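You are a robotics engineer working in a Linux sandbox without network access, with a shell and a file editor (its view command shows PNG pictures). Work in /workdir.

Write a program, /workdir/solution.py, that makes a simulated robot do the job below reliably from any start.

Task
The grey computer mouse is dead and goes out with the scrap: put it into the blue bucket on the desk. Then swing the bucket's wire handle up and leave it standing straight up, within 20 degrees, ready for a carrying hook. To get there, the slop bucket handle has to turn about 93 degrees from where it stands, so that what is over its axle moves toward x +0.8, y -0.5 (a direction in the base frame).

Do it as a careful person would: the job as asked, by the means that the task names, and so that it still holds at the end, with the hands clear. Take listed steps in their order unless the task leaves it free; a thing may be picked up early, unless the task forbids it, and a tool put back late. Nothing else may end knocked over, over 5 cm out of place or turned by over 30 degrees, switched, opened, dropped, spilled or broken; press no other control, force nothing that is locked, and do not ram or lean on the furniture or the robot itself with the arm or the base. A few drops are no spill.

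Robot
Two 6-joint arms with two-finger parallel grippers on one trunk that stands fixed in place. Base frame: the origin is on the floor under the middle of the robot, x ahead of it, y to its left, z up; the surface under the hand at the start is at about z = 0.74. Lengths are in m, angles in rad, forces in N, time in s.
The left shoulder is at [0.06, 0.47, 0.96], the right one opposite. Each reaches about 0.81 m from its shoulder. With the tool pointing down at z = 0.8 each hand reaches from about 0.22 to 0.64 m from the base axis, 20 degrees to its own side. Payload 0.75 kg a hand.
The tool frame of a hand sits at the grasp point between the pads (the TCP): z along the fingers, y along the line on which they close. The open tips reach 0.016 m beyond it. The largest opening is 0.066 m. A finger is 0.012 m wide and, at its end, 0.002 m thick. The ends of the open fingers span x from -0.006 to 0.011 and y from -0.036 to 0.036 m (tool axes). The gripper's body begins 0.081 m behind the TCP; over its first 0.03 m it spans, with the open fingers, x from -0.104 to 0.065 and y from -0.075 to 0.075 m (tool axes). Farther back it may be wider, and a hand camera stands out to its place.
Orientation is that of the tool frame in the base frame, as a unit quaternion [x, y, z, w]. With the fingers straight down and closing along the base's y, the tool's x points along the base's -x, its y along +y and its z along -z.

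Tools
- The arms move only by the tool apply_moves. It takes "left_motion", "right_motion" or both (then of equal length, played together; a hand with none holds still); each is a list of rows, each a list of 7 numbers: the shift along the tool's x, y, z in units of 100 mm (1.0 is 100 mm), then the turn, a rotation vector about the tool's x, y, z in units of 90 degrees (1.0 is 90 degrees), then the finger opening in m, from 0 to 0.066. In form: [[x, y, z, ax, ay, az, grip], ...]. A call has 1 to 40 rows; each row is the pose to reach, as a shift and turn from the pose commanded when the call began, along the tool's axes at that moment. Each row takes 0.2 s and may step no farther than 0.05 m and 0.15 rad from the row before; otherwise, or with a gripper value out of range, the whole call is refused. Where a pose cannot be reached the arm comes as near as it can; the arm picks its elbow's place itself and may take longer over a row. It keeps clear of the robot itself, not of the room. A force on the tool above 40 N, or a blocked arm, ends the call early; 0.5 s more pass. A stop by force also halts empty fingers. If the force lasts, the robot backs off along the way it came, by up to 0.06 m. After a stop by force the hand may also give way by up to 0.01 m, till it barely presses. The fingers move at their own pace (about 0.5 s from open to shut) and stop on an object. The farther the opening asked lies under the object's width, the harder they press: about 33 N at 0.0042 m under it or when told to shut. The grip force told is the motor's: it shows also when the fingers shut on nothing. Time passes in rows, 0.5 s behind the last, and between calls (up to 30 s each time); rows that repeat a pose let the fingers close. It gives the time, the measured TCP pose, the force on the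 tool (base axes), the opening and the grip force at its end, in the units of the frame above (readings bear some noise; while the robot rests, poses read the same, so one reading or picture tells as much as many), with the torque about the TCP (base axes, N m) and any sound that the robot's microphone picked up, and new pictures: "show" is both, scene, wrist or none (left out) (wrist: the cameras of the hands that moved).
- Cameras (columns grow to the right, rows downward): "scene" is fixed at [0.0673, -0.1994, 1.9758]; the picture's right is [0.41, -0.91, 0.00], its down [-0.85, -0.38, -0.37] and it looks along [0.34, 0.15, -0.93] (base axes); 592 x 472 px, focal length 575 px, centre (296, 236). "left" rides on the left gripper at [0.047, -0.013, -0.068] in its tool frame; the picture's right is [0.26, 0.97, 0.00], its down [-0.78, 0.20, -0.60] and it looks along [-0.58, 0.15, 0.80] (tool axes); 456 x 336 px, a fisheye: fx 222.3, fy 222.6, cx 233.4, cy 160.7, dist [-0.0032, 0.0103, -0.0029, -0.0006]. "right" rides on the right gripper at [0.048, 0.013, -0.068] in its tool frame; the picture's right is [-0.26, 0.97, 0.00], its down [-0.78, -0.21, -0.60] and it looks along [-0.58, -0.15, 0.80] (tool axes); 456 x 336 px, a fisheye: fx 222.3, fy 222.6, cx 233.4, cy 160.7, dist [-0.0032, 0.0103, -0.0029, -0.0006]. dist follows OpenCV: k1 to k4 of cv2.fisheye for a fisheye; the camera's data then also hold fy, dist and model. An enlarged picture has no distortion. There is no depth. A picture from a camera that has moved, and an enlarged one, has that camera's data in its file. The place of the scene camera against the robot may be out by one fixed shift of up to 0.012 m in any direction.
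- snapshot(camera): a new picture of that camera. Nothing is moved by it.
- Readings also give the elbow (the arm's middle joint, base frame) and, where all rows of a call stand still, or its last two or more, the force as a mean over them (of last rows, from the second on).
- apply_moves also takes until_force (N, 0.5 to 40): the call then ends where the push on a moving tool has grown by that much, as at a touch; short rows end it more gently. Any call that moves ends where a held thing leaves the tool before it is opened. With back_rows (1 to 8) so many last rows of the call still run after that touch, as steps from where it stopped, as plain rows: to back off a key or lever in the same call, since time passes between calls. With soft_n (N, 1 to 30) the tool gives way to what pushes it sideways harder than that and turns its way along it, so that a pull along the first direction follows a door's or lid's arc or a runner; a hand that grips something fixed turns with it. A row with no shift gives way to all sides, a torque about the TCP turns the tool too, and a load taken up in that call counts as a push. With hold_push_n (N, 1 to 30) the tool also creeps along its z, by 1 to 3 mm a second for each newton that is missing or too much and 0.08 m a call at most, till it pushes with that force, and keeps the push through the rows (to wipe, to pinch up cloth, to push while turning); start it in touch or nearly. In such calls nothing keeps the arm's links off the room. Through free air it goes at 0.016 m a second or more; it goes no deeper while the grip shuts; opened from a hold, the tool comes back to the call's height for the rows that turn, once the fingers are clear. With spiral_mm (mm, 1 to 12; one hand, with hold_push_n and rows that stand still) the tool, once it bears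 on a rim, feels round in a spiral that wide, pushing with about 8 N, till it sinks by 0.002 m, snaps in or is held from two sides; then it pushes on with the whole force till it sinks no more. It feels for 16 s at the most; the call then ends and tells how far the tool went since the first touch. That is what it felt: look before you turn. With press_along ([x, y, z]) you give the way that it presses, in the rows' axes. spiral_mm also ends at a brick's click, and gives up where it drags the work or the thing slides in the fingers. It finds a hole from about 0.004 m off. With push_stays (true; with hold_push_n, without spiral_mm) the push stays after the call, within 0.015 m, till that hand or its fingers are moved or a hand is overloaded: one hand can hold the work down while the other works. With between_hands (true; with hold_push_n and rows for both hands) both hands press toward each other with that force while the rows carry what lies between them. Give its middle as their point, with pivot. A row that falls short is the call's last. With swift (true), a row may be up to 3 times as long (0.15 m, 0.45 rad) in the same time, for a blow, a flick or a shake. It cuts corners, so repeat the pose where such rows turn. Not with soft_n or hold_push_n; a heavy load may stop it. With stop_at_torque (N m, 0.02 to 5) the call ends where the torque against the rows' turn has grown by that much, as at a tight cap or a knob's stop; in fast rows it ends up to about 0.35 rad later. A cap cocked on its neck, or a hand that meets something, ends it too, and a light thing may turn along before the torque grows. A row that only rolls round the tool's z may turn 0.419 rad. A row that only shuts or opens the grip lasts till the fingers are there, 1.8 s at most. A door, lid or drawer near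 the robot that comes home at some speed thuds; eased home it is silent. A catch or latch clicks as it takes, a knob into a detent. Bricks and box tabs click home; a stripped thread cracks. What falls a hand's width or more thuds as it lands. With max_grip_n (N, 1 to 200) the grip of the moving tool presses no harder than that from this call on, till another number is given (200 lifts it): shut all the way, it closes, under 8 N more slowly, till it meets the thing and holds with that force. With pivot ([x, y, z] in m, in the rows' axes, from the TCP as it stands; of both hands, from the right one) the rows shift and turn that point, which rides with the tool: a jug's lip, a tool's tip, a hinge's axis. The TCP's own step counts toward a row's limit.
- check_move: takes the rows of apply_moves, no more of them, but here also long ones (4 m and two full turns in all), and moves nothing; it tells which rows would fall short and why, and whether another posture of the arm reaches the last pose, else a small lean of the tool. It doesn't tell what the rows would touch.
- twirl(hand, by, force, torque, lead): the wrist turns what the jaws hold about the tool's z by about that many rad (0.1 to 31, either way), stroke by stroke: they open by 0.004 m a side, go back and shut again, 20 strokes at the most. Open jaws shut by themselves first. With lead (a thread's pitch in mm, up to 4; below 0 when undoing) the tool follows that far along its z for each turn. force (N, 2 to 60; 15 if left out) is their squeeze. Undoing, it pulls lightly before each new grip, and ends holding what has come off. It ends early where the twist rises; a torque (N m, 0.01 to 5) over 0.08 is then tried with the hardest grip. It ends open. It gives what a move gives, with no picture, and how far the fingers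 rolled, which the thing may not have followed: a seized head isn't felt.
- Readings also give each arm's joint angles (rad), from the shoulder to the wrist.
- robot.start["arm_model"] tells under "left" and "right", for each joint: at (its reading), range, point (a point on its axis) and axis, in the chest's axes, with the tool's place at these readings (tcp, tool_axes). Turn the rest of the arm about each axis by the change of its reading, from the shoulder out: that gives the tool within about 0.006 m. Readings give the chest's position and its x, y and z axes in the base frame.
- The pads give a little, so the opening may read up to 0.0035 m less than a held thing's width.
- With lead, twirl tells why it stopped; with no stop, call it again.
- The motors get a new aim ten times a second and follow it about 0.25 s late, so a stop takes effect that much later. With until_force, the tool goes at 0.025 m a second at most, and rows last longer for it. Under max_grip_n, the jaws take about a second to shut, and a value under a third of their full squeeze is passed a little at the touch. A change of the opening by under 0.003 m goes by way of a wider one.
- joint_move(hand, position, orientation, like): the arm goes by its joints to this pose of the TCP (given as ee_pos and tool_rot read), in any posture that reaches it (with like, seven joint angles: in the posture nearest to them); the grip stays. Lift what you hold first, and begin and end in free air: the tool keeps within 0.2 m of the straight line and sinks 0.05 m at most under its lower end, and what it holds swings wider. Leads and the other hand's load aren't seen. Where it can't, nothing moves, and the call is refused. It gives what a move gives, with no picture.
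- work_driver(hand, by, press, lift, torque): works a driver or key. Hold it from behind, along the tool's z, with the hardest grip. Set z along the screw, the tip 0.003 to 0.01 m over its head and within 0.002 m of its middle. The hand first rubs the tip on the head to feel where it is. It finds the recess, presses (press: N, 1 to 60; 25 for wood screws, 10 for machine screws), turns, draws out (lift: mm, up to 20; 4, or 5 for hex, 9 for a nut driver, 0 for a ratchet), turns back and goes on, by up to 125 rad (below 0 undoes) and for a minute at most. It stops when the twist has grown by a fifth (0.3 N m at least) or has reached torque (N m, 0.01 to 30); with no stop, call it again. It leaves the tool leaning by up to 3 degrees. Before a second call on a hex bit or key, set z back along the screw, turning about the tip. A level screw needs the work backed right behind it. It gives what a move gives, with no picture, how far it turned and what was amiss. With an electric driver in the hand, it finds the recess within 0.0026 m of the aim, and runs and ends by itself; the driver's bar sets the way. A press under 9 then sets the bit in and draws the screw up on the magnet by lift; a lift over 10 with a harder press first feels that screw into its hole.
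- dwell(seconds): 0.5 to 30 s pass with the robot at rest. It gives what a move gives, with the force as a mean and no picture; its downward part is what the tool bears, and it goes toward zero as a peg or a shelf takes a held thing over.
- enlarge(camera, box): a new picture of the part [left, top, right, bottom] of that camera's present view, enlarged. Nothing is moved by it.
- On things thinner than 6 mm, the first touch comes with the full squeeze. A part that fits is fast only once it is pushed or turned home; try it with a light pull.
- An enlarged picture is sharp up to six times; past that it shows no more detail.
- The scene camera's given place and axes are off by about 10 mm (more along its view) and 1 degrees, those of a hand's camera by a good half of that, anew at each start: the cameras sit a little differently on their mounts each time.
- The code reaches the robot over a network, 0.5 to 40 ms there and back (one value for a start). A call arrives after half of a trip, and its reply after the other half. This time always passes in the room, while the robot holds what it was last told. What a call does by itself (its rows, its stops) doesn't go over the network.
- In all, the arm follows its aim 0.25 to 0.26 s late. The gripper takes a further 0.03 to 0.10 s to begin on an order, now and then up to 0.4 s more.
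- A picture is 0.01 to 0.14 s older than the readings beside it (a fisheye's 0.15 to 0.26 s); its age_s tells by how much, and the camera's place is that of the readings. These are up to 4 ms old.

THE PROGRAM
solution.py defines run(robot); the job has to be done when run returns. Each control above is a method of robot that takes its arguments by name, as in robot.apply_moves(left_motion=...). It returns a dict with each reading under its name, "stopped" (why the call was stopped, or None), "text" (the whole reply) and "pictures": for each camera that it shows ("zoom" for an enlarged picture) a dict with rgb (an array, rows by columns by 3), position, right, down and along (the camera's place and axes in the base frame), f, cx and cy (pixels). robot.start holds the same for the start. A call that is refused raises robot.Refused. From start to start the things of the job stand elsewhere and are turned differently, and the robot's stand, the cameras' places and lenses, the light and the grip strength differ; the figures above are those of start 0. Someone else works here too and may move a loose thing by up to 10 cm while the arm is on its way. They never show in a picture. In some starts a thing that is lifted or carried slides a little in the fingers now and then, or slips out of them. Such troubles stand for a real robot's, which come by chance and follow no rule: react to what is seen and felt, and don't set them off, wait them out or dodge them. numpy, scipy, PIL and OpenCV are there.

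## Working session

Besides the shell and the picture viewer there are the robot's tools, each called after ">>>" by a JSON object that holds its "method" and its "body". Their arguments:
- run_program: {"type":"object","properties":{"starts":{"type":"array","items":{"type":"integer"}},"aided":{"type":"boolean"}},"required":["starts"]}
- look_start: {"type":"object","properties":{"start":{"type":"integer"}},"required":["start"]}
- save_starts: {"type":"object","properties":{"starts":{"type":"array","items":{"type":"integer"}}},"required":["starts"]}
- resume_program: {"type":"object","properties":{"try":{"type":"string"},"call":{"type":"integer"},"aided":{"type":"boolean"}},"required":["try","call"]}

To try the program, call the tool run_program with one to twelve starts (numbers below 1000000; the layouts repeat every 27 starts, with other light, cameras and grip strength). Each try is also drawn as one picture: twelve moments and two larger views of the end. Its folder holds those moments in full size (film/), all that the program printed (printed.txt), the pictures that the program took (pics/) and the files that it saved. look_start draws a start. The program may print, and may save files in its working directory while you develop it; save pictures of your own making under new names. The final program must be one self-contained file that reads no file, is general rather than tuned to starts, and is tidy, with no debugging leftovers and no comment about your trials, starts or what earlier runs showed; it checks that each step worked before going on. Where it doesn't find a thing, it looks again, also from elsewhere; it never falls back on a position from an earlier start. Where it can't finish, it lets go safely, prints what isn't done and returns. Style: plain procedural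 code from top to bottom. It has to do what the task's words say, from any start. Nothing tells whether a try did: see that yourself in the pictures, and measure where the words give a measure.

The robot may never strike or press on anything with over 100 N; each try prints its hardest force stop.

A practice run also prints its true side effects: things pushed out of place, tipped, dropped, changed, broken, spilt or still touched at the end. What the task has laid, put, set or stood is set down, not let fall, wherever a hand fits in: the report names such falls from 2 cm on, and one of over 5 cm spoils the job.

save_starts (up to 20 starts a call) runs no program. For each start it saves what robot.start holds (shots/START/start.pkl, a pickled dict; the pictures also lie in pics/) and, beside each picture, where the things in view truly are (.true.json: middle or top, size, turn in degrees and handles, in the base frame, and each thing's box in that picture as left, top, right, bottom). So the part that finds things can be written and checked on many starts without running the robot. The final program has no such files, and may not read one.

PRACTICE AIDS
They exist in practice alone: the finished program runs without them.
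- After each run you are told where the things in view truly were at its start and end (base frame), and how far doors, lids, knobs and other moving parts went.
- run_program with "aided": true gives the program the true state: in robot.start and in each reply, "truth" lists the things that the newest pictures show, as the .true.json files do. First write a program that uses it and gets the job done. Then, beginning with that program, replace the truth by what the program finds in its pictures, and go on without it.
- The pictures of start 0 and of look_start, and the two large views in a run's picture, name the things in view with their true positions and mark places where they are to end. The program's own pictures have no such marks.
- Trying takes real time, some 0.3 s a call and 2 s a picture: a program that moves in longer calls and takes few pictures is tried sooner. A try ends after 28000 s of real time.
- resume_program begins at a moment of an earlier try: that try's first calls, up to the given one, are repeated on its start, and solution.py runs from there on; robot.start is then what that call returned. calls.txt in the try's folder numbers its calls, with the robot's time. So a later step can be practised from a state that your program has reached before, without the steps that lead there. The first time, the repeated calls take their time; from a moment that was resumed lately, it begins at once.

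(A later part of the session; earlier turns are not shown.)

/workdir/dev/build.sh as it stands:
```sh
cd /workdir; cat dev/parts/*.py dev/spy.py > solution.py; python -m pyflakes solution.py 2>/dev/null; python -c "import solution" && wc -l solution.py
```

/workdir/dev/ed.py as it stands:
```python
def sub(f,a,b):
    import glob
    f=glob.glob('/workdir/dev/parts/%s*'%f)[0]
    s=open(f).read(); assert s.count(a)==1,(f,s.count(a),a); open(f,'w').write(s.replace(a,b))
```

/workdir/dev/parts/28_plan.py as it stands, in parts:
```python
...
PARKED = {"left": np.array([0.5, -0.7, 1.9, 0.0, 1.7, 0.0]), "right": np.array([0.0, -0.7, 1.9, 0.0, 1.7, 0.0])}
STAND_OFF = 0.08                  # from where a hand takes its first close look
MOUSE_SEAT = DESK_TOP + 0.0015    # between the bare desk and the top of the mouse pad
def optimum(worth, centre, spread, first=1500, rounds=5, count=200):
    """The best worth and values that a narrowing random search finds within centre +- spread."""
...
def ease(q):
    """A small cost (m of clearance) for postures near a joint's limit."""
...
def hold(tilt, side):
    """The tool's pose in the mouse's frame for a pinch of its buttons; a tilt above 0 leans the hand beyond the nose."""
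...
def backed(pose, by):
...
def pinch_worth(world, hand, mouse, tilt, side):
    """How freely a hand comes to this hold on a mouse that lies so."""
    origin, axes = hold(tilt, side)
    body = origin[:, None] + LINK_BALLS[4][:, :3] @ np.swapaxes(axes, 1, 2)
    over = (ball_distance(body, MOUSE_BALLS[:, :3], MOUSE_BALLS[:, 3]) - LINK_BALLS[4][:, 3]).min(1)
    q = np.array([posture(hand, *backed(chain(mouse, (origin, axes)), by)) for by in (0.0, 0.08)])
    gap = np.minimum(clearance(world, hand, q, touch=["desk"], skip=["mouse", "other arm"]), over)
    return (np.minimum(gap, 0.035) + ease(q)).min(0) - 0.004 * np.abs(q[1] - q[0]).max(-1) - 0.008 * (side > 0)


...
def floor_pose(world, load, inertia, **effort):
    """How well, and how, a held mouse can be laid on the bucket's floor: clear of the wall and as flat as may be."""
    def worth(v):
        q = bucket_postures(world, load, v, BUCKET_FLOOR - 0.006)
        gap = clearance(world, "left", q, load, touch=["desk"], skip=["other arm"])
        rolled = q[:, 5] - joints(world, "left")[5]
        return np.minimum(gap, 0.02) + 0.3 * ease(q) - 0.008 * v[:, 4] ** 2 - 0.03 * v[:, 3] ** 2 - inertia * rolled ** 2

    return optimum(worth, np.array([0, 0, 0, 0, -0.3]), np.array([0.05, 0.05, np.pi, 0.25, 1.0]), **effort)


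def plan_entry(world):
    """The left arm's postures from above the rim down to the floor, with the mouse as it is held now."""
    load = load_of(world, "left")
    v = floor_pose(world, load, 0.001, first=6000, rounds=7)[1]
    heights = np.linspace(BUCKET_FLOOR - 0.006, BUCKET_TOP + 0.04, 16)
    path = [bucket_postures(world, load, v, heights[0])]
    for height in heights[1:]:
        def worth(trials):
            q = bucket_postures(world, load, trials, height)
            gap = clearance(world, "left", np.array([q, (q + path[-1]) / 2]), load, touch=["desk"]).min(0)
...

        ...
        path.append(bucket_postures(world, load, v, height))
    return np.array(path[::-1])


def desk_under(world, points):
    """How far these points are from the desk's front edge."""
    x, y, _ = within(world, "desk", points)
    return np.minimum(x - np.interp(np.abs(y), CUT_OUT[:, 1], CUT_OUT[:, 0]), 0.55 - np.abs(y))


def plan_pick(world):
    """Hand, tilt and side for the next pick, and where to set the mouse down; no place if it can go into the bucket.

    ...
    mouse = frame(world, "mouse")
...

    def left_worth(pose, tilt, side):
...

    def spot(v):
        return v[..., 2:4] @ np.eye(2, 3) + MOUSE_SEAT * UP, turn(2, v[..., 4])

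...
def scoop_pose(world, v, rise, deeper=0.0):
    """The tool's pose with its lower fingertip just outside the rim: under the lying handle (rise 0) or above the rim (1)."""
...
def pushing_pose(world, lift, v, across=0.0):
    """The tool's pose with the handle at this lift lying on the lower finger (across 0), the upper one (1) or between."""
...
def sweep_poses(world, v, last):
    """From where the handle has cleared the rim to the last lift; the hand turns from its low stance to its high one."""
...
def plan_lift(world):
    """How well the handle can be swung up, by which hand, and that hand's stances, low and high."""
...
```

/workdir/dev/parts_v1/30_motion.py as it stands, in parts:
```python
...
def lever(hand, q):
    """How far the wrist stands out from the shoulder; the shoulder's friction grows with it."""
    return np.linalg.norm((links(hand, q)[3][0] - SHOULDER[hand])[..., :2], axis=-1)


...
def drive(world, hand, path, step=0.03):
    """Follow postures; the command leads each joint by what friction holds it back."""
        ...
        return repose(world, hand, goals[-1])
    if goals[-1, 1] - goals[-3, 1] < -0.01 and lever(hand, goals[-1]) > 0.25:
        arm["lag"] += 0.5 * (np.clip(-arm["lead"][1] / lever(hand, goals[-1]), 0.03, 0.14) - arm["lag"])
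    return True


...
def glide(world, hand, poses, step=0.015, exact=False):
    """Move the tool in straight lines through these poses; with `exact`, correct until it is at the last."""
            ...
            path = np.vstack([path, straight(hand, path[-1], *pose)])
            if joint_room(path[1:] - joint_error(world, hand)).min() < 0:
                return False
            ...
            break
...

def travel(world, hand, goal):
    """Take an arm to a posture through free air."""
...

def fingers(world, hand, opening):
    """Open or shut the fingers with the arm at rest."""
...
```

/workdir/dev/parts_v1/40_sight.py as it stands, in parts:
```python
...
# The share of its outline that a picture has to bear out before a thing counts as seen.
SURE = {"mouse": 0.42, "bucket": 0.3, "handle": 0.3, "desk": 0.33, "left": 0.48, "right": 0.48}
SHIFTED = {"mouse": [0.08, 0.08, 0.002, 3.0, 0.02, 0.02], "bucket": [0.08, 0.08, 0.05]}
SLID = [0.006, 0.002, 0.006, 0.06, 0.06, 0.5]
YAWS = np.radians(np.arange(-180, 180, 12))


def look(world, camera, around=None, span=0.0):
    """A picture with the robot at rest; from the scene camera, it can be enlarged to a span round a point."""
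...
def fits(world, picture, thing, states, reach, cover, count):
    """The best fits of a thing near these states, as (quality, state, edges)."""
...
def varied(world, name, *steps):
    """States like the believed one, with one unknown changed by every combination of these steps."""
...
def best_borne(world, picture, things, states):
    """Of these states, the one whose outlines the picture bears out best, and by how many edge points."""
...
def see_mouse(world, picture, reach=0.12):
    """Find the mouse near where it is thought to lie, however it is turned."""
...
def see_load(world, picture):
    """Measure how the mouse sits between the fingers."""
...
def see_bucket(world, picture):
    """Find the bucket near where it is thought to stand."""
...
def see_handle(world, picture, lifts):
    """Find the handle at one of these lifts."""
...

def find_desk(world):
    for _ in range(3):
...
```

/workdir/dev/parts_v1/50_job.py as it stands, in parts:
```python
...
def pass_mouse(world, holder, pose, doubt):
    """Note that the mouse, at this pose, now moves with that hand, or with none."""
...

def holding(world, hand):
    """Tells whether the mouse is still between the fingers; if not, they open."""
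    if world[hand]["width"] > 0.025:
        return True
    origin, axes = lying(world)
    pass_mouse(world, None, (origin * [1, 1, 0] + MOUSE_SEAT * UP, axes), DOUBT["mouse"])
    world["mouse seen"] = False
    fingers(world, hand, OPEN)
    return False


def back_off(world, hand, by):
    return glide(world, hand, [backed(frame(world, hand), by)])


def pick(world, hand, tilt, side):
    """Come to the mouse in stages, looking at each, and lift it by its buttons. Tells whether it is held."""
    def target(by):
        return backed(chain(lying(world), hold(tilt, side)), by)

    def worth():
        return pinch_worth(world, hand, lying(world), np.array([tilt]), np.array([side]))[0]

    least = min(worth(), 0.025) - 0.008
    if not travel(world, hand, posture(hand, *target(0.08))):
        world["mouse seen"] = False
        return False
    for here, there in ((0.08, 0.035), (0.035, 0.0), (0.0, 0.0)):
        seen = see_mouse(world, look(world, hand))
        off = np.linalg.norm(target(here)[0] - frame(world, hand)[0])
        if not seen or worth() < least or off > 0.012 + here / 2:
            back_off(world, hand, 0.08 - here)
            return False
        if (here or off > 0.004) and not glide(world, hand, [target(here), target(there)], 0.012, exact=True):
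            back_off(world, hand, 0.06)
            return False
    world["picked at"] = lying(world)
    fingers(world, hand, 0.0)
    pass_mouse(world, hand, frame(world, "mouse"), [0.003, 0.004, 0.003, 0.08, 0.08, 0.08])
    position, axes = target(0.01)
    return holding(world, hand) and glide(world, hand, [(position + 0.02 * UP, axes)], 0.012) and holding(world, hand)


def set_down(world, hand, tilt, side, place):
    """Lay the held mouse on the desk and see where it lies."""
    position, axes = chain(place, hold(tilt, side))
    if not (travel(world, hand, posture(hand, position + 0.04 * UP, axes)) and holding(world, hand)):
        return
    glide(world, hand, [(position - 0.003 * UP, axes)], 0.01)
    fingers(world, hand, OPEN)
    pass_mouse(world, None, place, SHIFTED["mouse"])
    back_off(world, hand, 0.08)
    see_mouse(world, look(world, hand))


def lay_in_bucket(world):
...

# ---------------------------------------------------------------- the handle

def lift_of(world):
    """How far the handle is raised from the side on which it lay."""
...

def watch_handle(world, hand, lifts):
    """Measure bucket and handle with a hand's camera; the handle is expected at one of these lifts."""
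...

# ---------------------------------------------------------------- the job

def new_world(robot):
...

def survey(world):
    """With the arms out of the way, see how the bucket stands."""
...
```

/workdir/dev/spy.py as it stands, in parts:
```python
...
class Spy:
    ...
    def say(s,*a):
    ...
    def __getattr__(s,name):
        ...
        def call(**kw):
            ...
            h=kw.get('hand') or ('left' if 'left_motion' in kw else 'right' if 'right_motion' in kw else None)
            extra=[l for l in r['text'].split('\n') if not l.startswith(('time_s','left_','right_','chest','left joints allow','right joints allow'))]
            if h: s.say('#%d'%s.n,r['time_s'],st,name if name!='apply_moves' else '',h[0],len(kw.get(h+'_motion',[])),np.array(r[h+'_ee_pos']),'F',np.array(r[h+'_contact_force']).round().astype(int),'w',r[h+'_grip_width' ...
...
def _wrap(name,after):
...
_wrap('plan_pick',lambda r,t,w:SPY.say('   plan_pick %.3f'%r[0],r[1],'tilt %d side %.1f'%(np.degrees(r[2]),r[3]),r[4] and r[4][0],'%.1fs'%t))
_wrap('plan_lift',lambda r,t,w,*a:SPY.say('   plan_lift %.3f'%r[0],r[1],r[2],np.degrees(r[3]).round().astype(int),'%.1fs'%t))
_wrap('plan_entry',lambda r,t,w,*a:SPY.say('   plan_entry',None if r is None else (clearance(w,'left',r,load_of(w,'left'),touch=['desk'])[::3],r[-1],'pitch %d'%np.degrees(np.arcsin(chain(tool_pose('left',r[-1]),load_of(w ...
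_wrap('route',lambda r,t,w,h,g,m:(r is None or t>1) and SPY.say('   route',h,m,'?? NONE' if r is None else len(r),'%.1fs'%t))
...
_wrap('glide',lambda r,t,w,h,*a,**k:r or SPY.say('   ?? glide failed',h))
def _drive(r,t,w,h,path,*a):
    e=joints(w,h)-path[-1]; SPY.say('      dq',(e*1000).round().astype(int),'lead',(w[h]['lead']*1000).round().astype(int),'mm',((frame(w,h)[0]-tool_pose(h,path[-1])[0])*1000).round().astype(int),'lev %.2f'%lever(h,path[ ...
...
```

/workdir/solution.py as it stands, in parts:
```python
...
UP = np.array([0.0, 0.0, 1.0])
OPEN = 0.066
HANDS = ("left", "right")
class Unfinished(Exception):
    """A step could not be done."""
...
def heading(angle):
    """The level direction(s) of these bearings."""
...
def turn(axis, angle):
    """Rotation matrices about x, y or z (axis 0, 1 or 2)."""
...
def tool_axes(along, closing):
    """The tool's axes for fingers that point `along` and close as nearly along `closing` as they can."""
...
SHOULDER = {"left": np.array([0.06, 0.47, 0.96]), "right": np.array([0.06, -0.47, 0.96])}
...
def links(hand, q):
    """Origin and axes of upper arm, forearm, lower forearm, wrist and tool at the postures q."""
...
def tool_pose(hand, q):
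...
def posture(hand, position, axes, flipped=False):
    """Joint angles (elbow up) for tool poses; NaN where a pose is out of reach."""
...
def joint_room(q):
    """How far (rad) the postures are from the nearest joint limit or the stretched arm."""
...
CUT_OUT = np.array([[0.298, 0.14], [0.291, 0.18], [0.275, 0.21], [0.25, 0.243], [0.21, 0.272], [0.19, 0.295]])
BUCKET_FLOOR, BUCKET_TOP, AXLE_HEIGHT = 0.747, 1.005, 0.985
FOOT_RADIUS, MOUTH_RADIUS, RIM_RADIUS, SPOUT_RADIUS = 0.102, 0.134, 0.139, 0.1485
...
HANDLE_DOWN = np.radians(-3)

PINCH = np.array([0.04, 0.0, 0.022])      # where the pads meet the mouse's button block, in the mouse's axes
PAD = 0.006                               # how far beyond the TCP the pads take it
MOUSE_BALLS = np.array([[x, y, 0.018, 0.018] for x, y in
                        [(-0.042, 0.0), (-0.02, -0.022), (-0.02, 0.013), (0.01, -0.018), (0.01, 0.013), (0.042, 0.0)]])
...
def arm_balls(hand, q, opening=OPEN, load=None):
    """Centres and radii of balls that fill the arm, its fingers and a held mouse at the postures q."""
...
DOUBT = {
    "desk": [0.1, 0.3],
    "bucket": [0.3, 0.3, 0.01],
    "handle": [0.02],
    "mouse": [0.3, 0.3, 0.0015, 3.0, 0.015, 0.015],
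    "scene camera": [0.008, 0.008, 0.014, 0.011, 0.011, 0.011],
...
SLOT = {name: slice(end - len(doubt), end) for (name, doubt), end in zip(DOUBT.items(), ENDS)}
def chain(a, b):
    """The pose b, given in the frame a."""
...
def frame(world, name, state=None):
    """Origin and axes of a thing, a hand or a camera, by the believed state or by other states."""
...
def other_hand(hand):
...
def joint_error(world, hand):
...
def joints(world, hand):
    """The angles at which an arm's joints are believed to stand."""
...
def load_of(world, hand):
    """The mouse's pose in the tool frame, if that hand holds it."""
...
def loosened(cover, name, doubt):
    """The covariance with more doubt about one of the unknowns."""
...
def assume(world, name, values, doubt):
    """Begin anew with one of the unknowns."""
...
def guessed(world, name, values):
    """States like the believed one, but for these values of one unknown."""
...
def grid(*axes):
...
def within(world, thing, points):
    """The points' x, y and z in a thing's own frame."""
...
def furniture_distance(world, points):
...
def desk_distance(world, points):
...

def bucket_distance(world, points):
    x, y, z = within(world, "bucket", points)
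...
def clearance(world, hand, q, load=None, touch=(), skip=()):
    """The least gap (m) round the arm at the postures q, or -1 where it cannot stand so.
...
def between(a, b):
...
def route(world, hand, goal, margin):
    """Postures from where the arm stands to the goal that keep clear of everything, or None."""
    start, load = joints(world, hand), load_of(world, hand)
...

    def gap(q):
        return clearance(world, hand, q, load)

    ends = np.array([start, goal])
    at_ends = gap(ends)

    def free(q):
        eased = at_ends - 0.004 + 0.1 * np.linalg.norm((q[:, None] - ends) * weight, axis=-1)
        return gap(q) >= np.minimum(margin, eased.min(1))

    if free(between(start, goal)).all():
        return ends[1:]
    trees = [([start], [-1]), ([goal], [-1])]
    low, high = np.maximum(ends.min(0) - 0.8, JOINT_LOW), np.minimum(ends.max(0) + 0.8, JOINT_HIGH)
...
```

```bash
cd /workdir; cat > /tmp/e1.py <<'EOF'
exec(open('dev/ed.py').read())
sub('20','''PINCH = np.array([0.04, 0.0, 0.022])      #''','''PINCH = np.array([0.041, 0.0, 0.022])     #''')
sub('20','PAD = 0.006  ','PAD = 0.003  ')
# route: load stays over the desk, dense path
sub('26','''def bucket_distance(world, points):''','''def desk_under(world, points):
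    """How far these points are from passing over the desk's edge."""
    x, y, _ = within(world, "desk", points)
    return np.minimum(x - np.interp(np.abs(y), CUT_OUT[:, 1], CUT_OUT[:, 0]), 0.62 - np.abs(y))


def bucket_distance(world, points):''')
sub('28','''def desk_under(world, points):
    """How far these points are from the desk's front edge."""
    x, y, _ = within(world, "desk", points)
    return np.minimum(x - np.interp(np.abs(y), CUT_OUT[:, 1], CUT_OUT[:, 0]), 0.55 - np.abs(y))


''','')
sub('26','''    """Postures from where the arm stands to the goal that keep clear of everything, or None."""''','''    """Postures from where the arm stands to the goal that keep it clear of everything and its load over the desk, or None."""''')
sub('26','''    def gap(q):
        return clearance(world, hand, q, load)

    ends = np.array([start, goal])
    at_ends = gap(ends)

    def free(q):
        eased = at_ends - 0.004 + 0.1 * np.linalg.norm((q[:, None] - ends) * weight, axis=-1)
        return gap(q) >= np.minimum(margin, eased.min(1))

    if free(between(start, goal)).all():
        return ends[1:]
''','''    def gaps(q):
        if load is None:
            return clearance(world, hand, q)[None]
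        carried = chain(tool_pose(hand, q), load)[0]
        return np.array([clearance(world, hand, q, load), desk_under(world, carried) - 0.15 * desk_distance(world, carried)])

    ends = np.array([start, goal])
    at_ends = gaps(ends)[:, None]

    def free(q):
        eased = at_ends - 0.004 + 0.1 * np.linalg.norm((q[:, None] - ends) * weight, axis=-1)
        return np.all(gaps(q) >= np.minimum(margin, eased.min(-1)), 0)

    if free(between(start, goal)).all():
        return between(start, goal)[1:]
''')
# drive: integrate what is left over
sub('30','''    if goals[-1, 1] - goals[-3, 1] < -0.01 and lever(hand, goals[-1]) > 0.25:
        arm["lag"] += 0.5 * (np.clip(-arm["lead"][1] / lever(hand, goals[-1]), 0.03, 0.14) - arm["lag"])
    return True
''','''    learn(arm, hand, goals[-1], rising=wanted[1] < 0)
    return True


def learn(arm, hand, goal, rising):
    """Put a part of the miss down to the rising shoulder's friction, and a part of the rest to where the command stands."""
    miss = np.clip(arm["read"] - goal, -0.02, 0.02)
    if rising and lever(hand, goal) > 0.25:
        arm["lag"] = np.clip(arm["lag"] + 0.6 * miss[1] / lever(hand, goal), 0.03, 0.15)
        miss[1] = 0.0
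    (p0, r0), (p1, r1) = tool_pose(hand, goal), tool_pose(hand, goal + 0.35 * miss)
    arm["aim"] = arm["aim"][0] + p1 - p0, r1 @ r0.T @ arm["aim"][1]
''')
sub('30','''    """How far the wrist stands out from the shoulder; the shoulder's friction grows with it."""
    return np.linalg.norm((links(hand, q)[3][0] - SHOULDER[hand])[..., :2], axis=-1)''','''    """How far the hand's weight stands out from the shoulder; the shoulder's friction grows with it."""
    centre, axes = links(hand, q)[3]
    return np.linalg.norm((centre + 0.06 * axes[:, 0] - SHOULDER[hand])[:2])''')
sub('30','''            if joint_room(path[1:] - joint_error(world, hand)).min() < 0:''','''            if joint_room(path[1:] - joint_error(world, hand)).min() < 0 or np.abs(np.diff(path, axis=0)).max() > 1.0:''')
s=open('dev/parts/30_motion.py').read()
a,b=s.index('def travel('),s.index('def fingers(')
s=s[:a]+s[b:]
s=s.rstrip('\n')+'''


def back_off(world, hand, by):
    """Draw the fingers straight back, or as far as the arm can."""
    return any(glide(world, hand, [backed(frame(world, hand), share * by)]) for share in (1.0, 0.5))


'''
open('dev/parts/30_motion.py','w').write(s)
s=open('dev/parts/40_sight.py').read()
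open('dev/parts/40_sight.py','w').write(s[:s.index('def find_desk(')])
sub('28','''        def worth(v):
            first = pinch_worth(world, hand, mouse, v[:, 0], v[:, 1]) - 0.004 * v[:, 0] ** 2
            v = np.where(first[:, None] > 0, v, np.nan)
            pose = spot(v)
            balls = pose[0][:, None] + MOUSE_BALLS[:, :3] @ np.swapaxes(pose[1], 1, 2)
            lying = np.min([desk_under(world, balls), bucket_distance(world, balls) - 0.02, furniture_distance(world, balls) - 0.02], (0, 2))
            worths = np.array([first, pinch_worth(world, hand, pose, v[:, 0], v[:, 1]), np.minimum(lying, 0.035),
                               left_worth(pose, v[:, 5], -1)])
            return 0.7 * worths.min(0) + 0.3 * worths.mean(0)

        best, v = optimum(worth, np.array([0, 0, 0.38, 0.0, 2.2, 0.45]), np.array([0.85, 1, 0.14, 0.3, 0.8, 0.4]), first=8000, rounds=7)
        plans.append((best, hand, v[0], v[1], spot(v)))
''','''        def worth(v, blend=0.3):
            first = pinch_worth(world, hand, mouse, v[:, 0], v[:, 1]) - 0.004 * v[:, 0] ** 2
            pose = place(np.where(first[:, None] > -0.004, v, np.nan))
            worths = np.array([first, pinch_worth(world, hand, pose, v[:, 0], v[:, 1]), place_worth(world, pose),
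                               left_worth(pose, v[:, 5], -1)])
            return (1 - blend) * worths.min(0) + blend * worths.mean(0)

        v = optimum(worth, np.array([0, 0, 0.38, 0.0, 2.2, 0.45]), np.array([0.85, 1, 0.14, 0.3, 0.8, 0.4]), first=8000, rounds=7)[1]
        plans.append((np.nan_to_num(worth(v[None], 0.0)[0], nan=-9.0), hand, v[0], v[1], place(v)))
''')
sub('28','    def spot(v):','    def place(v):')
sub('28','''def plan_pick(world):''','''def place_worth(world, pose):
    """How safely the mouse lies at these poses: off the desk's edge, the bucket and the furniture."""
    balls = pose[0][:, None] + MOUSE_BALLS[:, :3] @ np.swapaxes(pose[1], 1, 2)
    gaps = [0.6 * desk_under(world, balls), bucket_distance(world, balls) - 0.02, furniture_distance(world, balls) - 0.02]
    return np.minimum(np.min(gaps, (0, 2)), 0.035)


def plan_pick(world):''')
sub('28','for by in (0.0, 0.08)])','for by in (0.0, STAND_OFF)])')
s=open('dev/parts/28_plan.py').read().rstrip('\n')+'''


def plan_lookout(world, point):
    """How well a hand's camera can be brought to look at a point: the worth, the hand and its posture."""
    plans = []
    for hand in HANDS:
        def stand(v):
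            axes = turn(0, v[..., 0]) @ turn(1, v[..., 1]) @ tool_axes(-UP, heading(v[..., 2]))
            return point - v[..., 3:] * axes[..., 2], axes

        def worth(v):
            q, eye = posture(hand, *stand(v)), chain(stand(v), world[hand + " camera"])[0]
            ray = point + np.linspace(0.1, 1, 12)[:, None, None] * (eye - point)
            view = np.minimum(bucket_distance(world, ray), furniture_distance(world, ray)).min(0)
            return np.minimum(clearance(world, hand, q), 0.05) + ease(q) + 0.5 * np.minimum(view, 0.07) - 0.02 * v[:, 3]

        best, v = optimum(worth, np.array([0, 0, 0, 0.25]), np.array([0.7, 0.7, np.pi, 0.1]))
        plans.append((best, hand, posture(hand, *stand(v))))
    return max(plans, key=lambda plan: plan[0])


'''
open('dev/parts/28_plan.py','w').write(s)
EOF
python3 /tmp/e1.py
cat > dev/parts/45_find.py <<'EOF'
# ---------------------------------------------------------------- getting about and searching

def bucket_moved(world):
    """Tells whether the bucket is seen to stand elsewhere than was thought."""
    before = frame(world, "bucket")[0]
    return see_bucket(world, look(world, "scene")) and np.linalg.norm(frame(world, "bucket")[0] - before) > 0.015


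def travel(world, hand, goal):
    """Take an arm to a posture through free air; near the bucket it goes leg by leg, with a look before each."""
    load = load_of(world, hand)
    if clearance(world, hand, goal[None], load)[0] < 0:
        return False
    routes = (route(world, hand, goal, margin) for margin in (0.04, 0.025, 0.012))
    path = next((path for path in routes if path is not None), None)
    if path is None:
        return False
    while len(path):
        points, radii = arm_balls(hand, np.vstack([joints(world, hand), path]), OPEN, load)
        near = (bucket_distance(world, points[1:]) - radii).min(1) < NEAR
        far = np.linalg.norm(points[1:, -1] - points[0, -1], axis=1) > LEG
        count = max(np.argmax(np.r_[(near & far)[:-3], False, False, False, True]), 1)
        if not drive(world, hand, path[:count]):
            return False
        path = path[count:]
        if len(path) and bucket_moved(world):
            return False
    return True


def park(world, hand):
    """Take an arm out of the way and out of the scene camera's view of the desk."""
    for attempt in range(4):
        if np.abs(joints(world, hand) - PARKED[hand]).max() < 0.15 or travel(world, hand, PARKED[hand]):
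            return
        if attempt:
            back_off(world, hand, 0.04)
    raise Unfinished(f"the {hand} arm finds no free way back")


def peer(world, point):
    """A picture of a place from the hand that can look at it best, or None."""
    worth, hand, q = plan_lookout(world, point)
    if worth < 0.01:
        return None
    park(world, other_hand(hand))
    return look(world, hand) if travel(world, hand, q) else None


def find_desk(world):
    states = guessed(world, "desk", grid([0.0], np.arange(-0.3, 0.41, 0.1)))
    if not any(spot(world, look(world, camera), "desk", states, 0.1, world["cover"]) for camera in CAMERAS):
        raise Unfinished("the desk is not to be seen")


def find_bucket(world):
    """Find the bucket anywhere on the desk."""
    states = guessed(world, "bucket", grid([0.42], np.arange(-0.6, 0.61, 0.1), [world["state"][SLOT["bucket"]][2]]))
    loose = loosened(world["cover"], "bucket", [0.3, 0.3, 0])
    if not any(spot(world, look(world, camera), "bucket", states, 0.15, loose) for camera in CAMERAS):
        raise Unfinished("the bucket is not to be seen")


def find_handle(world):
    """From above, find how the bucket is turned and how its handle stands."""
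    for camera in CAMERAS:
        axle = frame(world, "handle")[0]
        picture = look(world, camera, axle, 0.2) if camera == "scene" else peer(world, axle + 0.05 * UP)
        if picture is None or not see_bucket(world, picture):
            continue
        trials = []
        for lift in np.r_[HANDLE_DOWN, np.pi - HANDLE_DOWN, np.radians(np.arange(82, 99, 4))]:
            states = varied(world, "bucket", [0], [0], np.radians(np.arange(-180, 180, 4)))
            states[:, SLOT["handle"]] = lift
            trials.append(best_borne(world, picture, ["bucket", "handle"], states))
        world["state"] = max(trials, key=lambda trial: trial[1])[0]
        world["cover"] = loosened(loosened(world["cover"], "bucket", [0, 0, 0.1]), "handle", [0.02])
        if see_handle(world, picture, world["state"][SLOT["handle"]]):
            return
    raise Unfinished("the bucket's handle is not to be seen")


def find_mouse(world):
    """Find the mouse anywhere on the desk; failing that, look with a hand into the bucket and wherever else it may hide."""
    last, bucket, height = frame(world, "mouse")[0], frame(world, "bucket")[0], MOUSE_SEAT + PINCH[2]
    assume(world, "mouse", [*last[:2], height, 0, 0, 0], DOUBT["mouse"])
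    states = guessed(world, "mouse", grid([0.3, 0.52], np.arange(-0.6, 0.61, 0.22), [height], YAWS, [0], [0]))
    tried = []
    for _, state, _ in fits(world, look(world, "scene"), "mouse", states, 0.12, world["cover"], 12):
        world["state"][SLOT["mouse"]] = state[SLOT["mouse"]]
        centre = frame(world, "mouse")[0]
        if len(tried) < 4 and all(np.linalg.norm(centre - other) > 0.04 for other in tried):
            tried.append(centre)
            if see_mouse(world, look(world, "scene", centre, 0.12), 0.04):
                return
    hiding = [last, bucket, *(bucket + 0.19 * heading(np.radians([90, -90]))), *(frame(world, "desk")[0] + grid([0.55], [-0.25, -0.5], [0]))]
    for place in hiding:
        assume(world, "mouse", [*place[:2], height, 0, 0, 0], DOUBT["mouse"])
        picture = peer(world, frame(world, "mouse")[0] + PINCH)
        if picture is not None and see_mouse(world, picture, 0.15):
            return
    raise Unfinished("the mouse is not to be seen")


def survey(world):
    """With the arms out of the way, see how the bucket stands."""
    find_bucket(world)
    for hand in HANDS:
        park(world, hand)
    find_handle(world)


EOF
cat > /tmp/e2.py <<'EOF'
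exec(open('dev/ed.py').read())
sub('40','''YAWS = np.radians(np.arange(-180, 180, 12))
''','''YAWS = np.radians(np.arange(-180, 180, 12))
CAMERAS = ("scene", "scene", "left", "right")    # in the order in which they are tried
''')
sub('40','"mouse": 0.42, "bucket": 0.3, "handle": 0.3,','"mouse": 0.41, "bucket": 0.3, "handle": 0.35,')
sub('45','''def bucket_moved(world):''','''NEAR, LEG = 0.11, 0.15    # a gap that a shifted bucket could close, and how far the hand goes there between two looks


def bucket_moved(world):''')
s=open('dev/parts/50_job.py').read()
a,b=s.index('def back_off('),s.index('def pick(')
s=s[:a]+s[b:]
a,b=s.index('def watch_handle('),s.index('# ---------------------------------------------------------------- the job')
s=s[:a]+'''def watch_handle(world, hand, degrees=()):
    """Measure bucket and handle with a hand's camera, else from above; the handle lies, or stands at about one of these lifts."""
    lifts = np.r_[HANDLE_DOWN, np.radians(degrees)]
    for camera, around in ((hand, None), ("scene", frame(world, "handle")[0])):
        picture = look(world, camera, around, 0.2)
        world["cover"] = loosened(world["cover"], "bucket", [0.003, 0.003, 0.02])
        see_bucket(world, picture)
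        if see_handle(world, picture, np.pi - lifts if world["handle side"] else lifts):
            return True
    return False


def scoop(world, hand, stance, deeper):
    """Slip a fingertip under the lying handle and lift it past the rim. Tells whether the handle came along."""
    def pose(rise, by=0.0):
        return backed(scoop_pose(world, stance, rise, deeper), by)

    if not (travel(world, hand, posture(hand, *pose(0.0, STAND_OFF))) and watch_handle(world, hand)):
        return False
    if np.linalg.norm(pose(0.0, STAND_OFF)[0] - frame(world, hand)[0]) > 0.045:
        return False
    lifted = (glide(world, hand, [pose(0.0, 0.04), pose(0.0)], 0.012, exact=True) and watch_handle(world, hand, [2])
              and glide(world, hand, [pose(0.0)], exact=True) and glide(world, hand, [pose(1.0)], 0.008)
              and watch_handle(world, hand, range(2, 35, 5)) and lift_of(world) > np.radians(8))
    if not lifted:
        back_off(world, hand, 0.06)
    return lifted


def true_up(world, hand, stance, aim):
    """Nudge the handle with either finger till it stands upright; the hand has pushed it to the lift `aim`."""
    beyond = False
    for _ in range(6):
        if not watch_handle(world, hand, range(55, 121, 5)):
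            return
        short = np.pi / 2 - lift_of(world)
        if not np.radians(3) < abs(short) < np.radians(45):
            return
        aim, beyond = aim + 0.9 * short if beyond == (short < 0) else np.pi / 2, short < 0
        if not glide(world, hand, [pushing_pose(world, aim, stance, beyond)], 0.006):
            return


def swing_handle(world, deeper):
    """Take the handle loosely between the open fingers, swing it up and let go of it."""
    world["handle side"] = np.pi * (world["state"][SLOT["handle"]][0] > np.pi / 2)
    worth, hand, v = plan_lift(world)
    if worth < -0.1:
        raise Unfinished("the handle lies where no hand can reach it")
    if not scoop(world, hand, v[:4], deeper):
        return
    most = np.radians(75)
    if glide(world, hand, sweep_poses(world, v, most), 0.012):
        true_up(world, hand, v[4:], most)
    if lift_of(world) > most:
        glide(world, hand, [pushing_pose(world, lift_of(world), v[4:], 0.5)], 0.01)
    back_off(world, hand, 0.06)


def raise_handle(world):
    survey(world)
    for deeper in (0.0, 0.002, 0.004, 0.002, 0.006):
        swing_handle(world, deeper)
        survey(world)
        if abs(lift_of(world) - np.pi / 2) < np.radians(14):
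            return
    raise Unfinished("the handle would not stay up")


'''+s[b:]
a,b=s.index('def survey('),len(s)
s=s[:a]+'''def give_up(world):
    """Lay down what is held and take the arms away, as far as that can be done."""
    try:
        if world["holder"]:
            put_back(world)
        for hand in HANDS:
            park(world, hand)
    except (Unfinished, world["robot"].Refused) as trouble:
        print(f"The arms are not parked ({trouble}).")


def run(robot):
    world = new_world(robot)
    to_do = ["put the mouse into the bucket", "stand the handle up"]
    try:
        find_desk(world)
        scrap_mouse(world)
        to_do.pop(0)
        raise_handle(world)
    except (Unfinished, robot.Refused) as trouble:
        give_up(world)
        print(f"Not done: {' and '.join(to_do)} ({trouble}).")
        return
    print("The mouse lies in the bucket and the handle stands upright.")
'''
a,b=s.index('def pick('),s.index('# ---------------------------------------------------------------- the handle')
s=s[:a]+'''def pick(world, hand, tilt, side):
    """Come to the mouse in stages, looking at each, and lift it by its buttons. Tells whether it is held."""
    def target(by):
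        return backed(chain(lying(world), hold(tilt, side)), by)

    def worth():
        return pinch_worth(world, hand, lying(world), np.array([tilt]), np.array([side]))[0]

    least = min(worth(), 0.02) - 0.008
    if not travel(world, hand, posture(hand, *target(STAND_OFF))) or bucket_moved(world):
        world["mouse seen"] = False
        return False
    for here, there in ((STAND_OFF, 0.035), (0.035, 0.0), (0.0, 0.0)):
        seen = see_mouse(world, look(world, hand))
        off = np.linalg.norm(target(here)[0] - frame(world, hand)[0])
        if not seen or worth() < least or off > 0.012 + here / 2:
            back_off(world, hand, STAND_OFF - here)
            return False
        if (here or off > 0.003) and not glide(world, hand, [target(here), target(there)], 0.012, exact=not there):
            back_off(world, hand, 0.06)
            return False
    world["picked at"] = frame(world, hand)
    fingers(world, hand, 0.0)
    pass_mouse(world, hand, frame(world, "mouse"), [0.003, 0.004, 0.003, 0.08, 0.08, 0.08])
    position, axes = target(0.01)
    return holding(world, hand) and glide(world, hand, [(position + 0.02 * UP, axes)], 0.012) and holding(world, hand)


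def release(world, hand, seat):
    """Open the fingers over a surface of this height."""
    origin, axes = lying(world)
    fingers(world, hand, OPEN)
    pass_mouse(world, None, (origin * [1, 1, 0] + seat * UP, axes), SHIFTED["mouse"])
    world["mouse seen"] = False


def set_down(world, hand, position, axes):
    """Lay the held mouse on the desk, with the tool at this pose, and see where it lies."""
    if not (travel(world, hand, posture(hand, position + 0.035 * UP, axes)) and holding(world, hand)):
        return
    glide(world, hand, [(position - 0.003 * UP, axes)], 0.01)
    release(world, hand, MOUSE_SEAT)
    back_off(world, hand, STAND_OFF)
    see_mouse(world, look(world, hand))


def put_back(world):
    """Lay a mouse that is still held where it was taken from."""
    hand = world["holder"]
    for _ in range(3):
        if world["holder"] and holding(world, hand):
            set_down(world, hand, *world["picked at"])


def lay_in_bucket(world):
    """Carry the held mouse over the rim, lay it on the bucket's floor and see that it lies there."""
    for _ in range(6):
        picture = look(world, "left")
        if not holding(world, "left"):
            return
        see_load(world, picture)
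        if frame(world, "left")[0][2] > BUCKET_TOP and not see_bucket(world, picture):
            find_bucket(world)
        gap, path = plan_entry(world)
        if gap < -0.02:
            return
        if np.linalg.norm(tool_pose("left", path[0])[0] - frame(world, "left")[0]) < 0.03:
            break
        travel(world, "left", path[0])
    else:
        return
    if drive(world, "left", path[:-2], 0.025):
        drive(world, "left", path[-2:], 0.01)
    heights = tool_pose("left", path)[0][:, 2] - frame(world, "left")[0][2]
    if holding(world, "left") and heights[-1] > -0.03:
        release(world, "left", BUCKET_FLOOR)
        drive(world, "left", path[(heights > 0.005) & (heights < 0.11)][::-1], 0.015)
        see_mouse(world, look(world, "left"), 0.05)
        heights -= 0.11
    drive(world, "left", path[np.argmin(heights > 0)::-1], 0.025)


def in_bucket(world):
    return np.hypot(*within(world, "bucket", frame(world, "mouse")[0])[:2]) < FOOT_RADIUS - 0.015


def scrap_mouse(world):
    for _ in range(12):
        if not world["mouse seen"]:
            survey(world)
            find_mouse(world)
        if in_bucket(world):
            return
        worth, hand, tilt, side, place = plan_pick(world)
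        if worth < -0.02:
            raise Unfinished("the mouse lies where no hand can take it")
        park(world, other_hand(hand))
        if pick(world, hand, tilt, side):
            if place:
                set_down(world, hand, *chain(place, hold(tilt, side)))
            else:
                lay_in_bucket(world)
        put_back(world)
        if world["holder"]:
            raise Unfinished("there is no free way to lay the mouse down")
    raise Unfinished("the mouse would not go into the bucket")


'''+s[b:]
s=s.replace('''    if world[hand]["width"] > 0.025:
        return True
    origin, axes = lying(world)
    pass_mouse(world, None, (origin * [1, 1, 0] + MOUSE_SEAT * UP, axes), DOUBT["mouse"])
    world["mouse seen"] = False
    fingers(world, hand, OPEN)
    return False
''','''    if world[hand]["width"] < 0.025:
        release(world, hand, MOUSE_SEAT)
    return world["holder"] == hand
''')
a,b=s.index('def release('),s.index('def set_down(')
rel=s[a:b]; s=s[:a]+s[b:]; a=s.index('def holding('); s=s[:a]+rel+s[a:]
s=s.replace('''        if world["holder"]:
            put_back(world)
        for hand''','''        put_back(world)
        for hand''')
open('dev/parts/50_job.py','w').write(s)
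sub('28','''    """The left arm's postures from above the rim down to the floor, with the mouse as it is held now."""''','''    """The least gap on the way, and the left arm's postures from above the rim to the floor, with the mouse held as it is."""''')
sub('28','''    return np.array(path[::-1])''','''    path = np.array(path[::-1])
    return clearance(world, "left", path, load, touch=["desk"]).min(), path''')
s=open('dev/spy.py').read()
s=s.replace("r[1],r[2],np.degrees(r[3]).round()","r[1],np.degrees(r[2]).round()")
s=s.replace("""None if r is None else (clearance(w,'left',r,load_of(w,'left'),touch=['desk'])[::3],r[-1],'pitch %d'%np.degrees(np.arcsin(chain(tool_pose('left',r[-1]),load_of(w,'left'))[1][2,0])))""","""'%.3f'%r[0],'pitch %.0f'%np.degrees(np.arcsin(chain(tool_pose('left',r[1][-1]),load_of(w,'left'))[1][2,0]))""")
s=s.replace("'right joints allow'))]","'right joints allow','stops so far'))]")
s=s.replace("def _drive(r,t,w,h,path,*a):","_wrap('plan_lookout',lambda r,t,w,p:SPY.say('   plan_lookout %.3f'%r[0],r[1],p))\ndef _drive(r,t,w,h,path,*a):")
open('dev/spy.py','w').write(s)
EOF
python3 /tmp/e2.py; bash dev/build.sh; python3 -m pyflakes solution.py 2>&1 | head; grep -h "stops so far" runs/015_start8/trace.txt | head -2 | cut -c1-250; cat dev/build.sh
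```

```text
1539 solution.py
python3.13: No module named pyflakes
#78 150.0 swing_handle>glide  l 40 [0.415 0.343 1.066] F [-5  2 -2] w 0.0645 !! stops so far: 1, the hardest at 40 N | stopped in row 31 (left hand): the force on the tool passed its limit at 40 N (the readings are from after the stop); the commanded
#85 162.5 swing_handle>glide  l 40 [0.538 0.322 1.075] F [-17   0  -7] w 0.0651 !! stops so far: 1, the hardest at 40 N
cd /workdir; cat dev/parts/*.py dev/spy.py > solution.py; python -m pyflakes solution.py 2>/dev/null; python -c "import solution" && wc -l solution.py
```

```bash
cd /workdir; cat > /tmp/e3.py <<'EOF'
exec(open('dev/ed.py').read())
sub('50','''    heights = tool_pose("left", path)[0][:, 2] - frame(world, "left")[0][2]
    if holding(world, "left") and heights[-1] > -0.03:
        release(world, "left", BUCKET_FLOOR)
        drive(world, "left", path[(heights > 0.005) & (heights < 0.11)][::-1], 0.015)
        see_mouse(world, look(world, "left"), 0.05)
        heights -= 0.11
    drive(world, "left", path[np.argmin(heights > 0)::-1], 0.025)
''','''    if holding(world, "left") and frame(world, "left")[0][2] < tool_pose("left", path[-1])[0][2] + 0.03:
        release(world, "left", BUCKET_FLOOR)
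        climb(world, path[-6:], 0.015)
        see_mouse(world, look(world, "left"), 0.05)
    climb(world, path, 0.025)
''')
sub('50','''def lay_in_bucket(world):''','''def climb(world, path, step):
    """Take the left hand back up to the beginning of the path by which it went down."""
    above = np.sum(tool_pose("left", path[1:])[0][:, 2] > frame(world, "left")[0][2] + 0.005)
    drive(world, "left", path[above::-1], step)


def lay_in_bucket(world):''')
EOF
python3 /tmp/e3.py; bash dev/build.sh; cat > dev/sm.sh <<'EOF'
#!/bin/bash
# summary of runs: bash dev/sm.sh 016
cd /workdir/runs; for d in $1*; do echo "== $d $(tail -1 $d/calls.txt | cut -d' ' -f1-3) | $(tail -2 $d/printed.txt | tr '\n' ' ' | cut -c1-200)"; grep -E '!!|\?\?|plan_pick|plan_lift|plan_look|plan_drag' $d/trace.txt | sed -E 's/; the commanded pose.*//; s/\(the readings.*//; s/ +/ /g' | cut -c1-${W:-170}; done
EOF
```

```text
1543 solution.py
```

>>> {"method": "run_program", "body": {"starts": [8,25,7,14], "aided": true}}

```text
start 8: the program ran to its end; ended at 233 s after 138 calls; force stops 0; side effects: slop bucket was pushed out of place; picture: runs/016_start8/film.png
truly, at the start (base frame, m): grey mouse middle [0.553, -0.202, 0.762], turned -118.0 degrees; slop bucket middle [0.483, 0.277, 0.872], turned 81.0 degrees; slop bucket handle middle [0.614, 0.255, 0.978], turned to 93.0 degrees (shut 93.0, open -93.0); microphone middle [0.396, -0.52, 1.338], turned to 0.0 degrees (shut 0.0, open 80.0); grey headphones middle [0.52, -0.485, 1.121], turned -90.0 degrees; white memory card middle [0.29, 0.61, 0.759], turned -90.0 degrees; green memory card middle [0.27, 0.61, 0.759], turned -90.0 degrees; black memory card middle [0.25, 0.61, 0.759], turned -90.0 degrees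; computer music button middle [0.376, 0.669, 0.788], slid to -0.0 (shut 0.0, open 0.003); inkjet scanner output flap middle [0.573, -0.302, 1.446], turned to -0.0 degrees (shut 0.0, open 62.0); inkjet scanner power button middle [0.619, -0.407, 1.442], slid to -0.0 (shut 0.0, open 0.003); blue memory card middle [0.21, 0.61, 0.759], turned -90.0 degrees; memory card rack middle [0.25, 0.61, 0.747], turned -90.0 degrees; channel one fader middle [0.492, -0.655, 0.802], slid to -0.0 (shut 0.0, open 0.055); computer backup button middle [0.376, 0.711, 0.788], slid to -0.0 (shut 0.0, open 0.003)
truly, at the end (base frame, m): grey mouse middle [0.507, 0.293, 0.763], turned 92.0 degrees; slop bucket middle [0.483, 0.331, 0.872], turned 88.0 degrees; slop bucket handle middle [0.615, 0.326, 0.978], turned to 93.0 degrees (shut 93.0, open -93.0); microphone middle [0.395, -0.52, 1.338], turned to 0.6 degrees (shut 0.0, open 80.0); grey headphones middle [0.52, -0.485, 1.121], turned -90.0 degrees; black memory card middle [0.25, 0.61, 0.759], turned -90.0 degrees; green memory card middle [0.27, 0.61, 0.759], turned -90.0 degrees; white memory card middle [0.29, 0.61, 0.759], turned -90.0 degrees; memory card rack middle [0.25, 0.61, 0.747], turned -90.0 degrees
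truly, parts that move: slop bucket handle turns from 93 (shut) to -93 (open) degrees: 93 at the start, 93 to 93 on the way, 93 at the end; microphone turns from 0 (shut) to 80 (open) degrees: 0 at the start, 0 to 0.6 on the way, 0.6 at the end; computer music button slides from 0 (shut) to 3 (open) mm: -0 at the start, -0 to -0 on the way, -0 at the end; inkjet scanner output flap turns from 0 (shut) to 62 (open) degrees: -0 at the start, -0 to -0 on the way, -0 at the end; inkjet scanner power button slides from 0 (shut) to 3 (open) mm: -0 at the start, -0 to -0 on the way, -0 at the end; channel one fader slides from 0 (shut) to 55 (open) mm: -0 at the start, -0 to -0 on the way, -0 at the end; computer backup button slides from 0 (shut) to 3 (open) mm: -0 at the start, -0 to -0 on the way, -0 at the end; computer write button slides from 0 (shut) to 3 (open) mm: -0 at the start, -0 to -0 on the way, -0 at the end
Not done: stand the handle up (the bucket's handle is not to be seen).

start 25: the program ran to its end; ended at 497 s after 360 calls; force stops 0; side effects: none; picture: runs/016_start25/film.png
truly, at the start (base frame, m): grey mouse middle [0.479, -0.402, 0.762], turned -118.0 degrees; slop bucket middle [0.459, 0.029, 0.872], turned -88.0 degrees; slop bucket handle middle [0.326, 0.025, 0.978], turned to 93.0 degrees (shut 93.0, open -93.0); grey headphones middle [0.52, -0.685, 1.121], turned -90.0 degrees; computer music button middle [0.376, 0.469, 0.788], slid to -0.0 (shut 0.0, open 0.003); computer backup button middle [0.376, 0.511, 0.788], slid to -0.0 (shut 0.0, open 0.003); computer write button middle [0.376, 0.553, 0.788], slid to -0.0 (shut 0.0, open 0.003); inkjet scanner output flap middle [0.573, -0.502, 1.446], turned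 to -0.0 degrees (shut 0.0, open 62.0); black memory card middle [0.25, 0.41, 0.759], turned -90.0 degrees; red memory card middle [0.23, 0.41, 0.759], turned -90.0 degrees; blue memory card middle [0.21, 0.41, 0.759], turned -90.0 degrees; computer middle [0.45, 0.51, 0.785], turned -90.0 degrees; memory card rack middle [0.25, 0.41, 0.747], turned -90.0 degrees
truly, at the end (base frame, m): grey mouse middle [0.486, 0.231, 0.759], turned 80.0 degrees; slop bucket middle [0.459, 0.029, 0.872], turned -88.0 degrees; slop bucket handle middle [0.326, 0.025, 0.978], turned to 93.0 degrees (shut 93.0, open -93.0); microphone middle [0.396, -0.72, 1.338], turned to 0.0 degrees (shut 0.0, open 80.0); grey headphones middle [0.52, -0.685, 1.121], turned -90.0 degrees; computer backup button middle [0.376, 0.511, 0.788], slid to -0.0 (shut 0.0, open 0.003); computer music button middle [0.376, 0.469, 0.788], slid to -0.0 (shut 0.0, open 0.003); blue memory card middle [0.21, 0.41, 0.759], turned -90.0 degrees; red memory card middle [0.23, 0.41, 0.759], turned -90.0 degrees; black memory card middle [0.25, 0.41, 0.759], turned -90.0 degrees; memory card rack middle [0.25, 0.41, 0.747], turned -90.0 degrees; computer middle [0.45, 0.51, 0.785], turned -90.0 degrees
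truly, parts that move: slop bucket handle turns from 93 (shut) to -93 (open) degrees: 93 at the start, 93 to 93 on the way, 93 at the end; computer music button slides from 0 (shut) to 3 (open) mm: -0 at the start, -0 to -0 on the way, -0 at the end; computer backup button slides from 0 (shut) to 3 (open) mm: -0 at the start, -0 to -0 on the way, -0 at the end; computer write button slides from 0 (shut) to 3 (open) mm: -0 at the start, -0 to -0 on the way, -0 at the end; inkjet scanner output flap turns from 0 (shut) to 62 (open) degrees: -0 at the start, -0 to -0 on the way, -0 at the end; channel one fader slides from 0 (shut) to 55 (open) mm: -0 at the start, -0 to -0 on the way, -0 at the end; microphone turns from 0 (shut) to 80 (open) degrees: 0 at the start, 0 to 0 on the way, 0 at the end
Not done: put the mouse into the bucket and stand the handle up (the mouse would not go into the bucket).

start 7: the program ran to its end; ended at 322 s after 210 calls; force stops 0; side effects: slop bucket was pushed out of place; picture: runs/016_start7/film.png
truly, at the start (base frame, m): grey mouse middle [0.541, -0.352, 0.762], turned -118.0 degrees; slop bucket middle [0.435, 0.165, 0.872], turned 112.0 degrees; slop bucket handle middle [0.558, 0.215, 0.978], turned to 93.0 degrees (shut 93.0, open -93.0); grey headphones middle [0.52, -0.635, 1.121], turned -90.0 degrees; computer music button middle [0.376, 0.519, 0.788], slid to -0.0 (shut 0.0, open 0.003); computer backup button middle [0.376, 0.561, 0.788], slid to -0.0 (shut 0.0, open 0.003); computer write button middle [0.376, 0.603, 0.788], slid to -0.0 (shut 0.0, open 0.003); blue memory card middle [0.21, 0.46, 0.759], turned -90.0 degrees; memory card rack middle [0.25, 0.46, 0.747], turned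 -90.0 degrees; computer power button middle [0.376, 0.645, 0.788], slid to -0.0 (shut 0.0, open 0.003); computer middle [0.45, 0.56, 0.785], turned -90.0 degrees
truly, at the end (base frame, m): grey mouse middle [0.421, 0.061, 0.763], turned 56.0 degrees; slop bucket middle [0.412, 0.074, 0.872], turned 79.0 degrees; slop bucket handle middle [0.409, 0.075, 1.118], turned to -1.3 degrees (shut 93.0, open -93.0); grey headphones middle [0.52, -0.635, 1.121], turned -90.0 degrees; computer backup button middle [0.376, 0.561, 0.788], slid to -0.0 (shut 0.0, open 0.003); computer music button middle [0.376, 0.519, 0.788], slid to -0.0 (shut 0.0, open 0.003); computer write button middle [0.376, 0.603, 0.788], slid to -0.0 (shut 0.0, open 0.003); blue memory card middle [0.21, 0.46, 0.759], turned -90.0 degrees; red memory card middle [0.23, 0.46, 0.759], turned -90.0 degrees; black memory card middle [0.25, 0.46, 0.759], turned -90.0 degrees; green memory card middle [0.27, 0.46, 0.759], turned -90.0 degrees; computer power button middle [0.376, 0.645, 0.788], slid to -0.0 (shut 0.0, open 0.003); white memory card middle [0.29, 0.46, 0.759], turned -90.0 degrees; memory card rack middle [0.25, 0.46, 0.747], turned -90.0 degrees; computer middle [0.45, 0.56, 0.785], turned -90.0 degrees
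truly, parts that move: slop bucket handle turns from 93 (shut) to -93 (open) degrees: 93 at the start, -1.3 to 93 on the way, -1.3 at the end; computer music button slides from 0 (shut) to 3 (open) mm: -0 at the start, -0 to -0 on the way, -0 at the end; computer backup button slides from 0 (shut) to 3 (open) mm: -0 at the start, -0 to -0 on the way, -0 at the end; computer write button slides from 0 (shut) to 3 (open) mm: -0 at the start, -0 to -0 on the way, -0 at the end; computer power button slides from 0 (shut) to 3 (open) mm: -0 at the start, -0 to -0 on the way, -0 at the end; microphone turns from 0 (shut) to 80 (open) degrees: 0 at the start, 0 to 0 on the way, 0 at the end
The mouse lies in the bucket and the handle stands upright.

start 14: the program ran to its end; ended at 10 s after 10 calls; force stops 5, the hardest at 43 N; side effects: mic head is still touched; picture: runs/016_start14/film.png
truly, at the start (base frame, m): grey mouse middle [0.486, -0.202, 0.762], turned -118.0 degrees; slop bucket middle [0.441, 0.266, 0.872], turned 39.0 degrees; slop bucket handle middle [0.524, 0.163, 0.978], turned to 93.0 degrees (shut 93.0, open -93.0); grey headphones middle [0.52, -0.485, 1.121], turned -90.0 degrees; computer music button middle [0.376, 0.669, 0.788], slid to -0.0 (shut 0.0, open 0.003); red memory card middle [0.23, 0.61, 0.759], turned -90.0 degrees; blue memory card middle [0.21, 0.61, 0.759], turned -90.0 degrees; memory card rack middle [0.25, 0.61, 0.747], turned -90.0 degrees; microphone boom middle [0.534, -0.7, 1.456], turned to 0.0 degrees (shut 0.0, open 70.0); computer backup button middle [0.376, 0.711, 0.788], slid to -0.0 (shut 0.0, open 0.003)
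truly, at the end (base frame, m): grey mouse middle [0.486, -0.202, 0.762], turned -118.0 degrees; slop bucket middle [0.441, 0.266, 0.872], turned 39.0 degrees; slop bucket handle middle [0.524, 0.163, 0.978], turned to 93.0 degrees (shut 93.0, open -93.0); grey headphones middle [0.52, -0.485, 1.121], turned -90.0 degrees; blue memory card middle [0.21, 0.61, 0.759], turned -90.0 degrees; red memory card middle [0.23, 0.61, 0.759], turned -90.0 degrees; memory card rack middle [0.25, 0.61, 0.747], turned -90.0 degrees; computer music button middle [0.376, 0.669, 0.788], slid to -0.0 (shut 0.0, open 0.003); computer backup button middle [0.376, 0.711, 0.788], slid to -0.0 (shut 0.0, open 0.003); microphone boom middle [0.534, -0.7, 1.456], turned to -0.0 degrees (shut 0.0, open 70.0)
truly, parts that move: slop bucket handle turns from 93 (shut) to -93 (open) degrees: 93 at the start, 93 to 93 on the way, 93 at the end; computer music button slides from 0 (shut) to 3 (open) mm: -0 at the start, -0 to -0 on the way, -0 at the end; microphone boom turns from 0 (shut) to 70 (open) degrees: 0 at the start, 0 to 0 on the way, -0 at the end; computer backup button slides from 0 (shut) to 3 (open) mm: -0 at the start, -0 to -0 on the way, -0 at the end
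The arms are not parked (the right arm finds no free way back).
Not done: put the mouse into the bucket and stand the handle up (the right arm finds no free way back).
```

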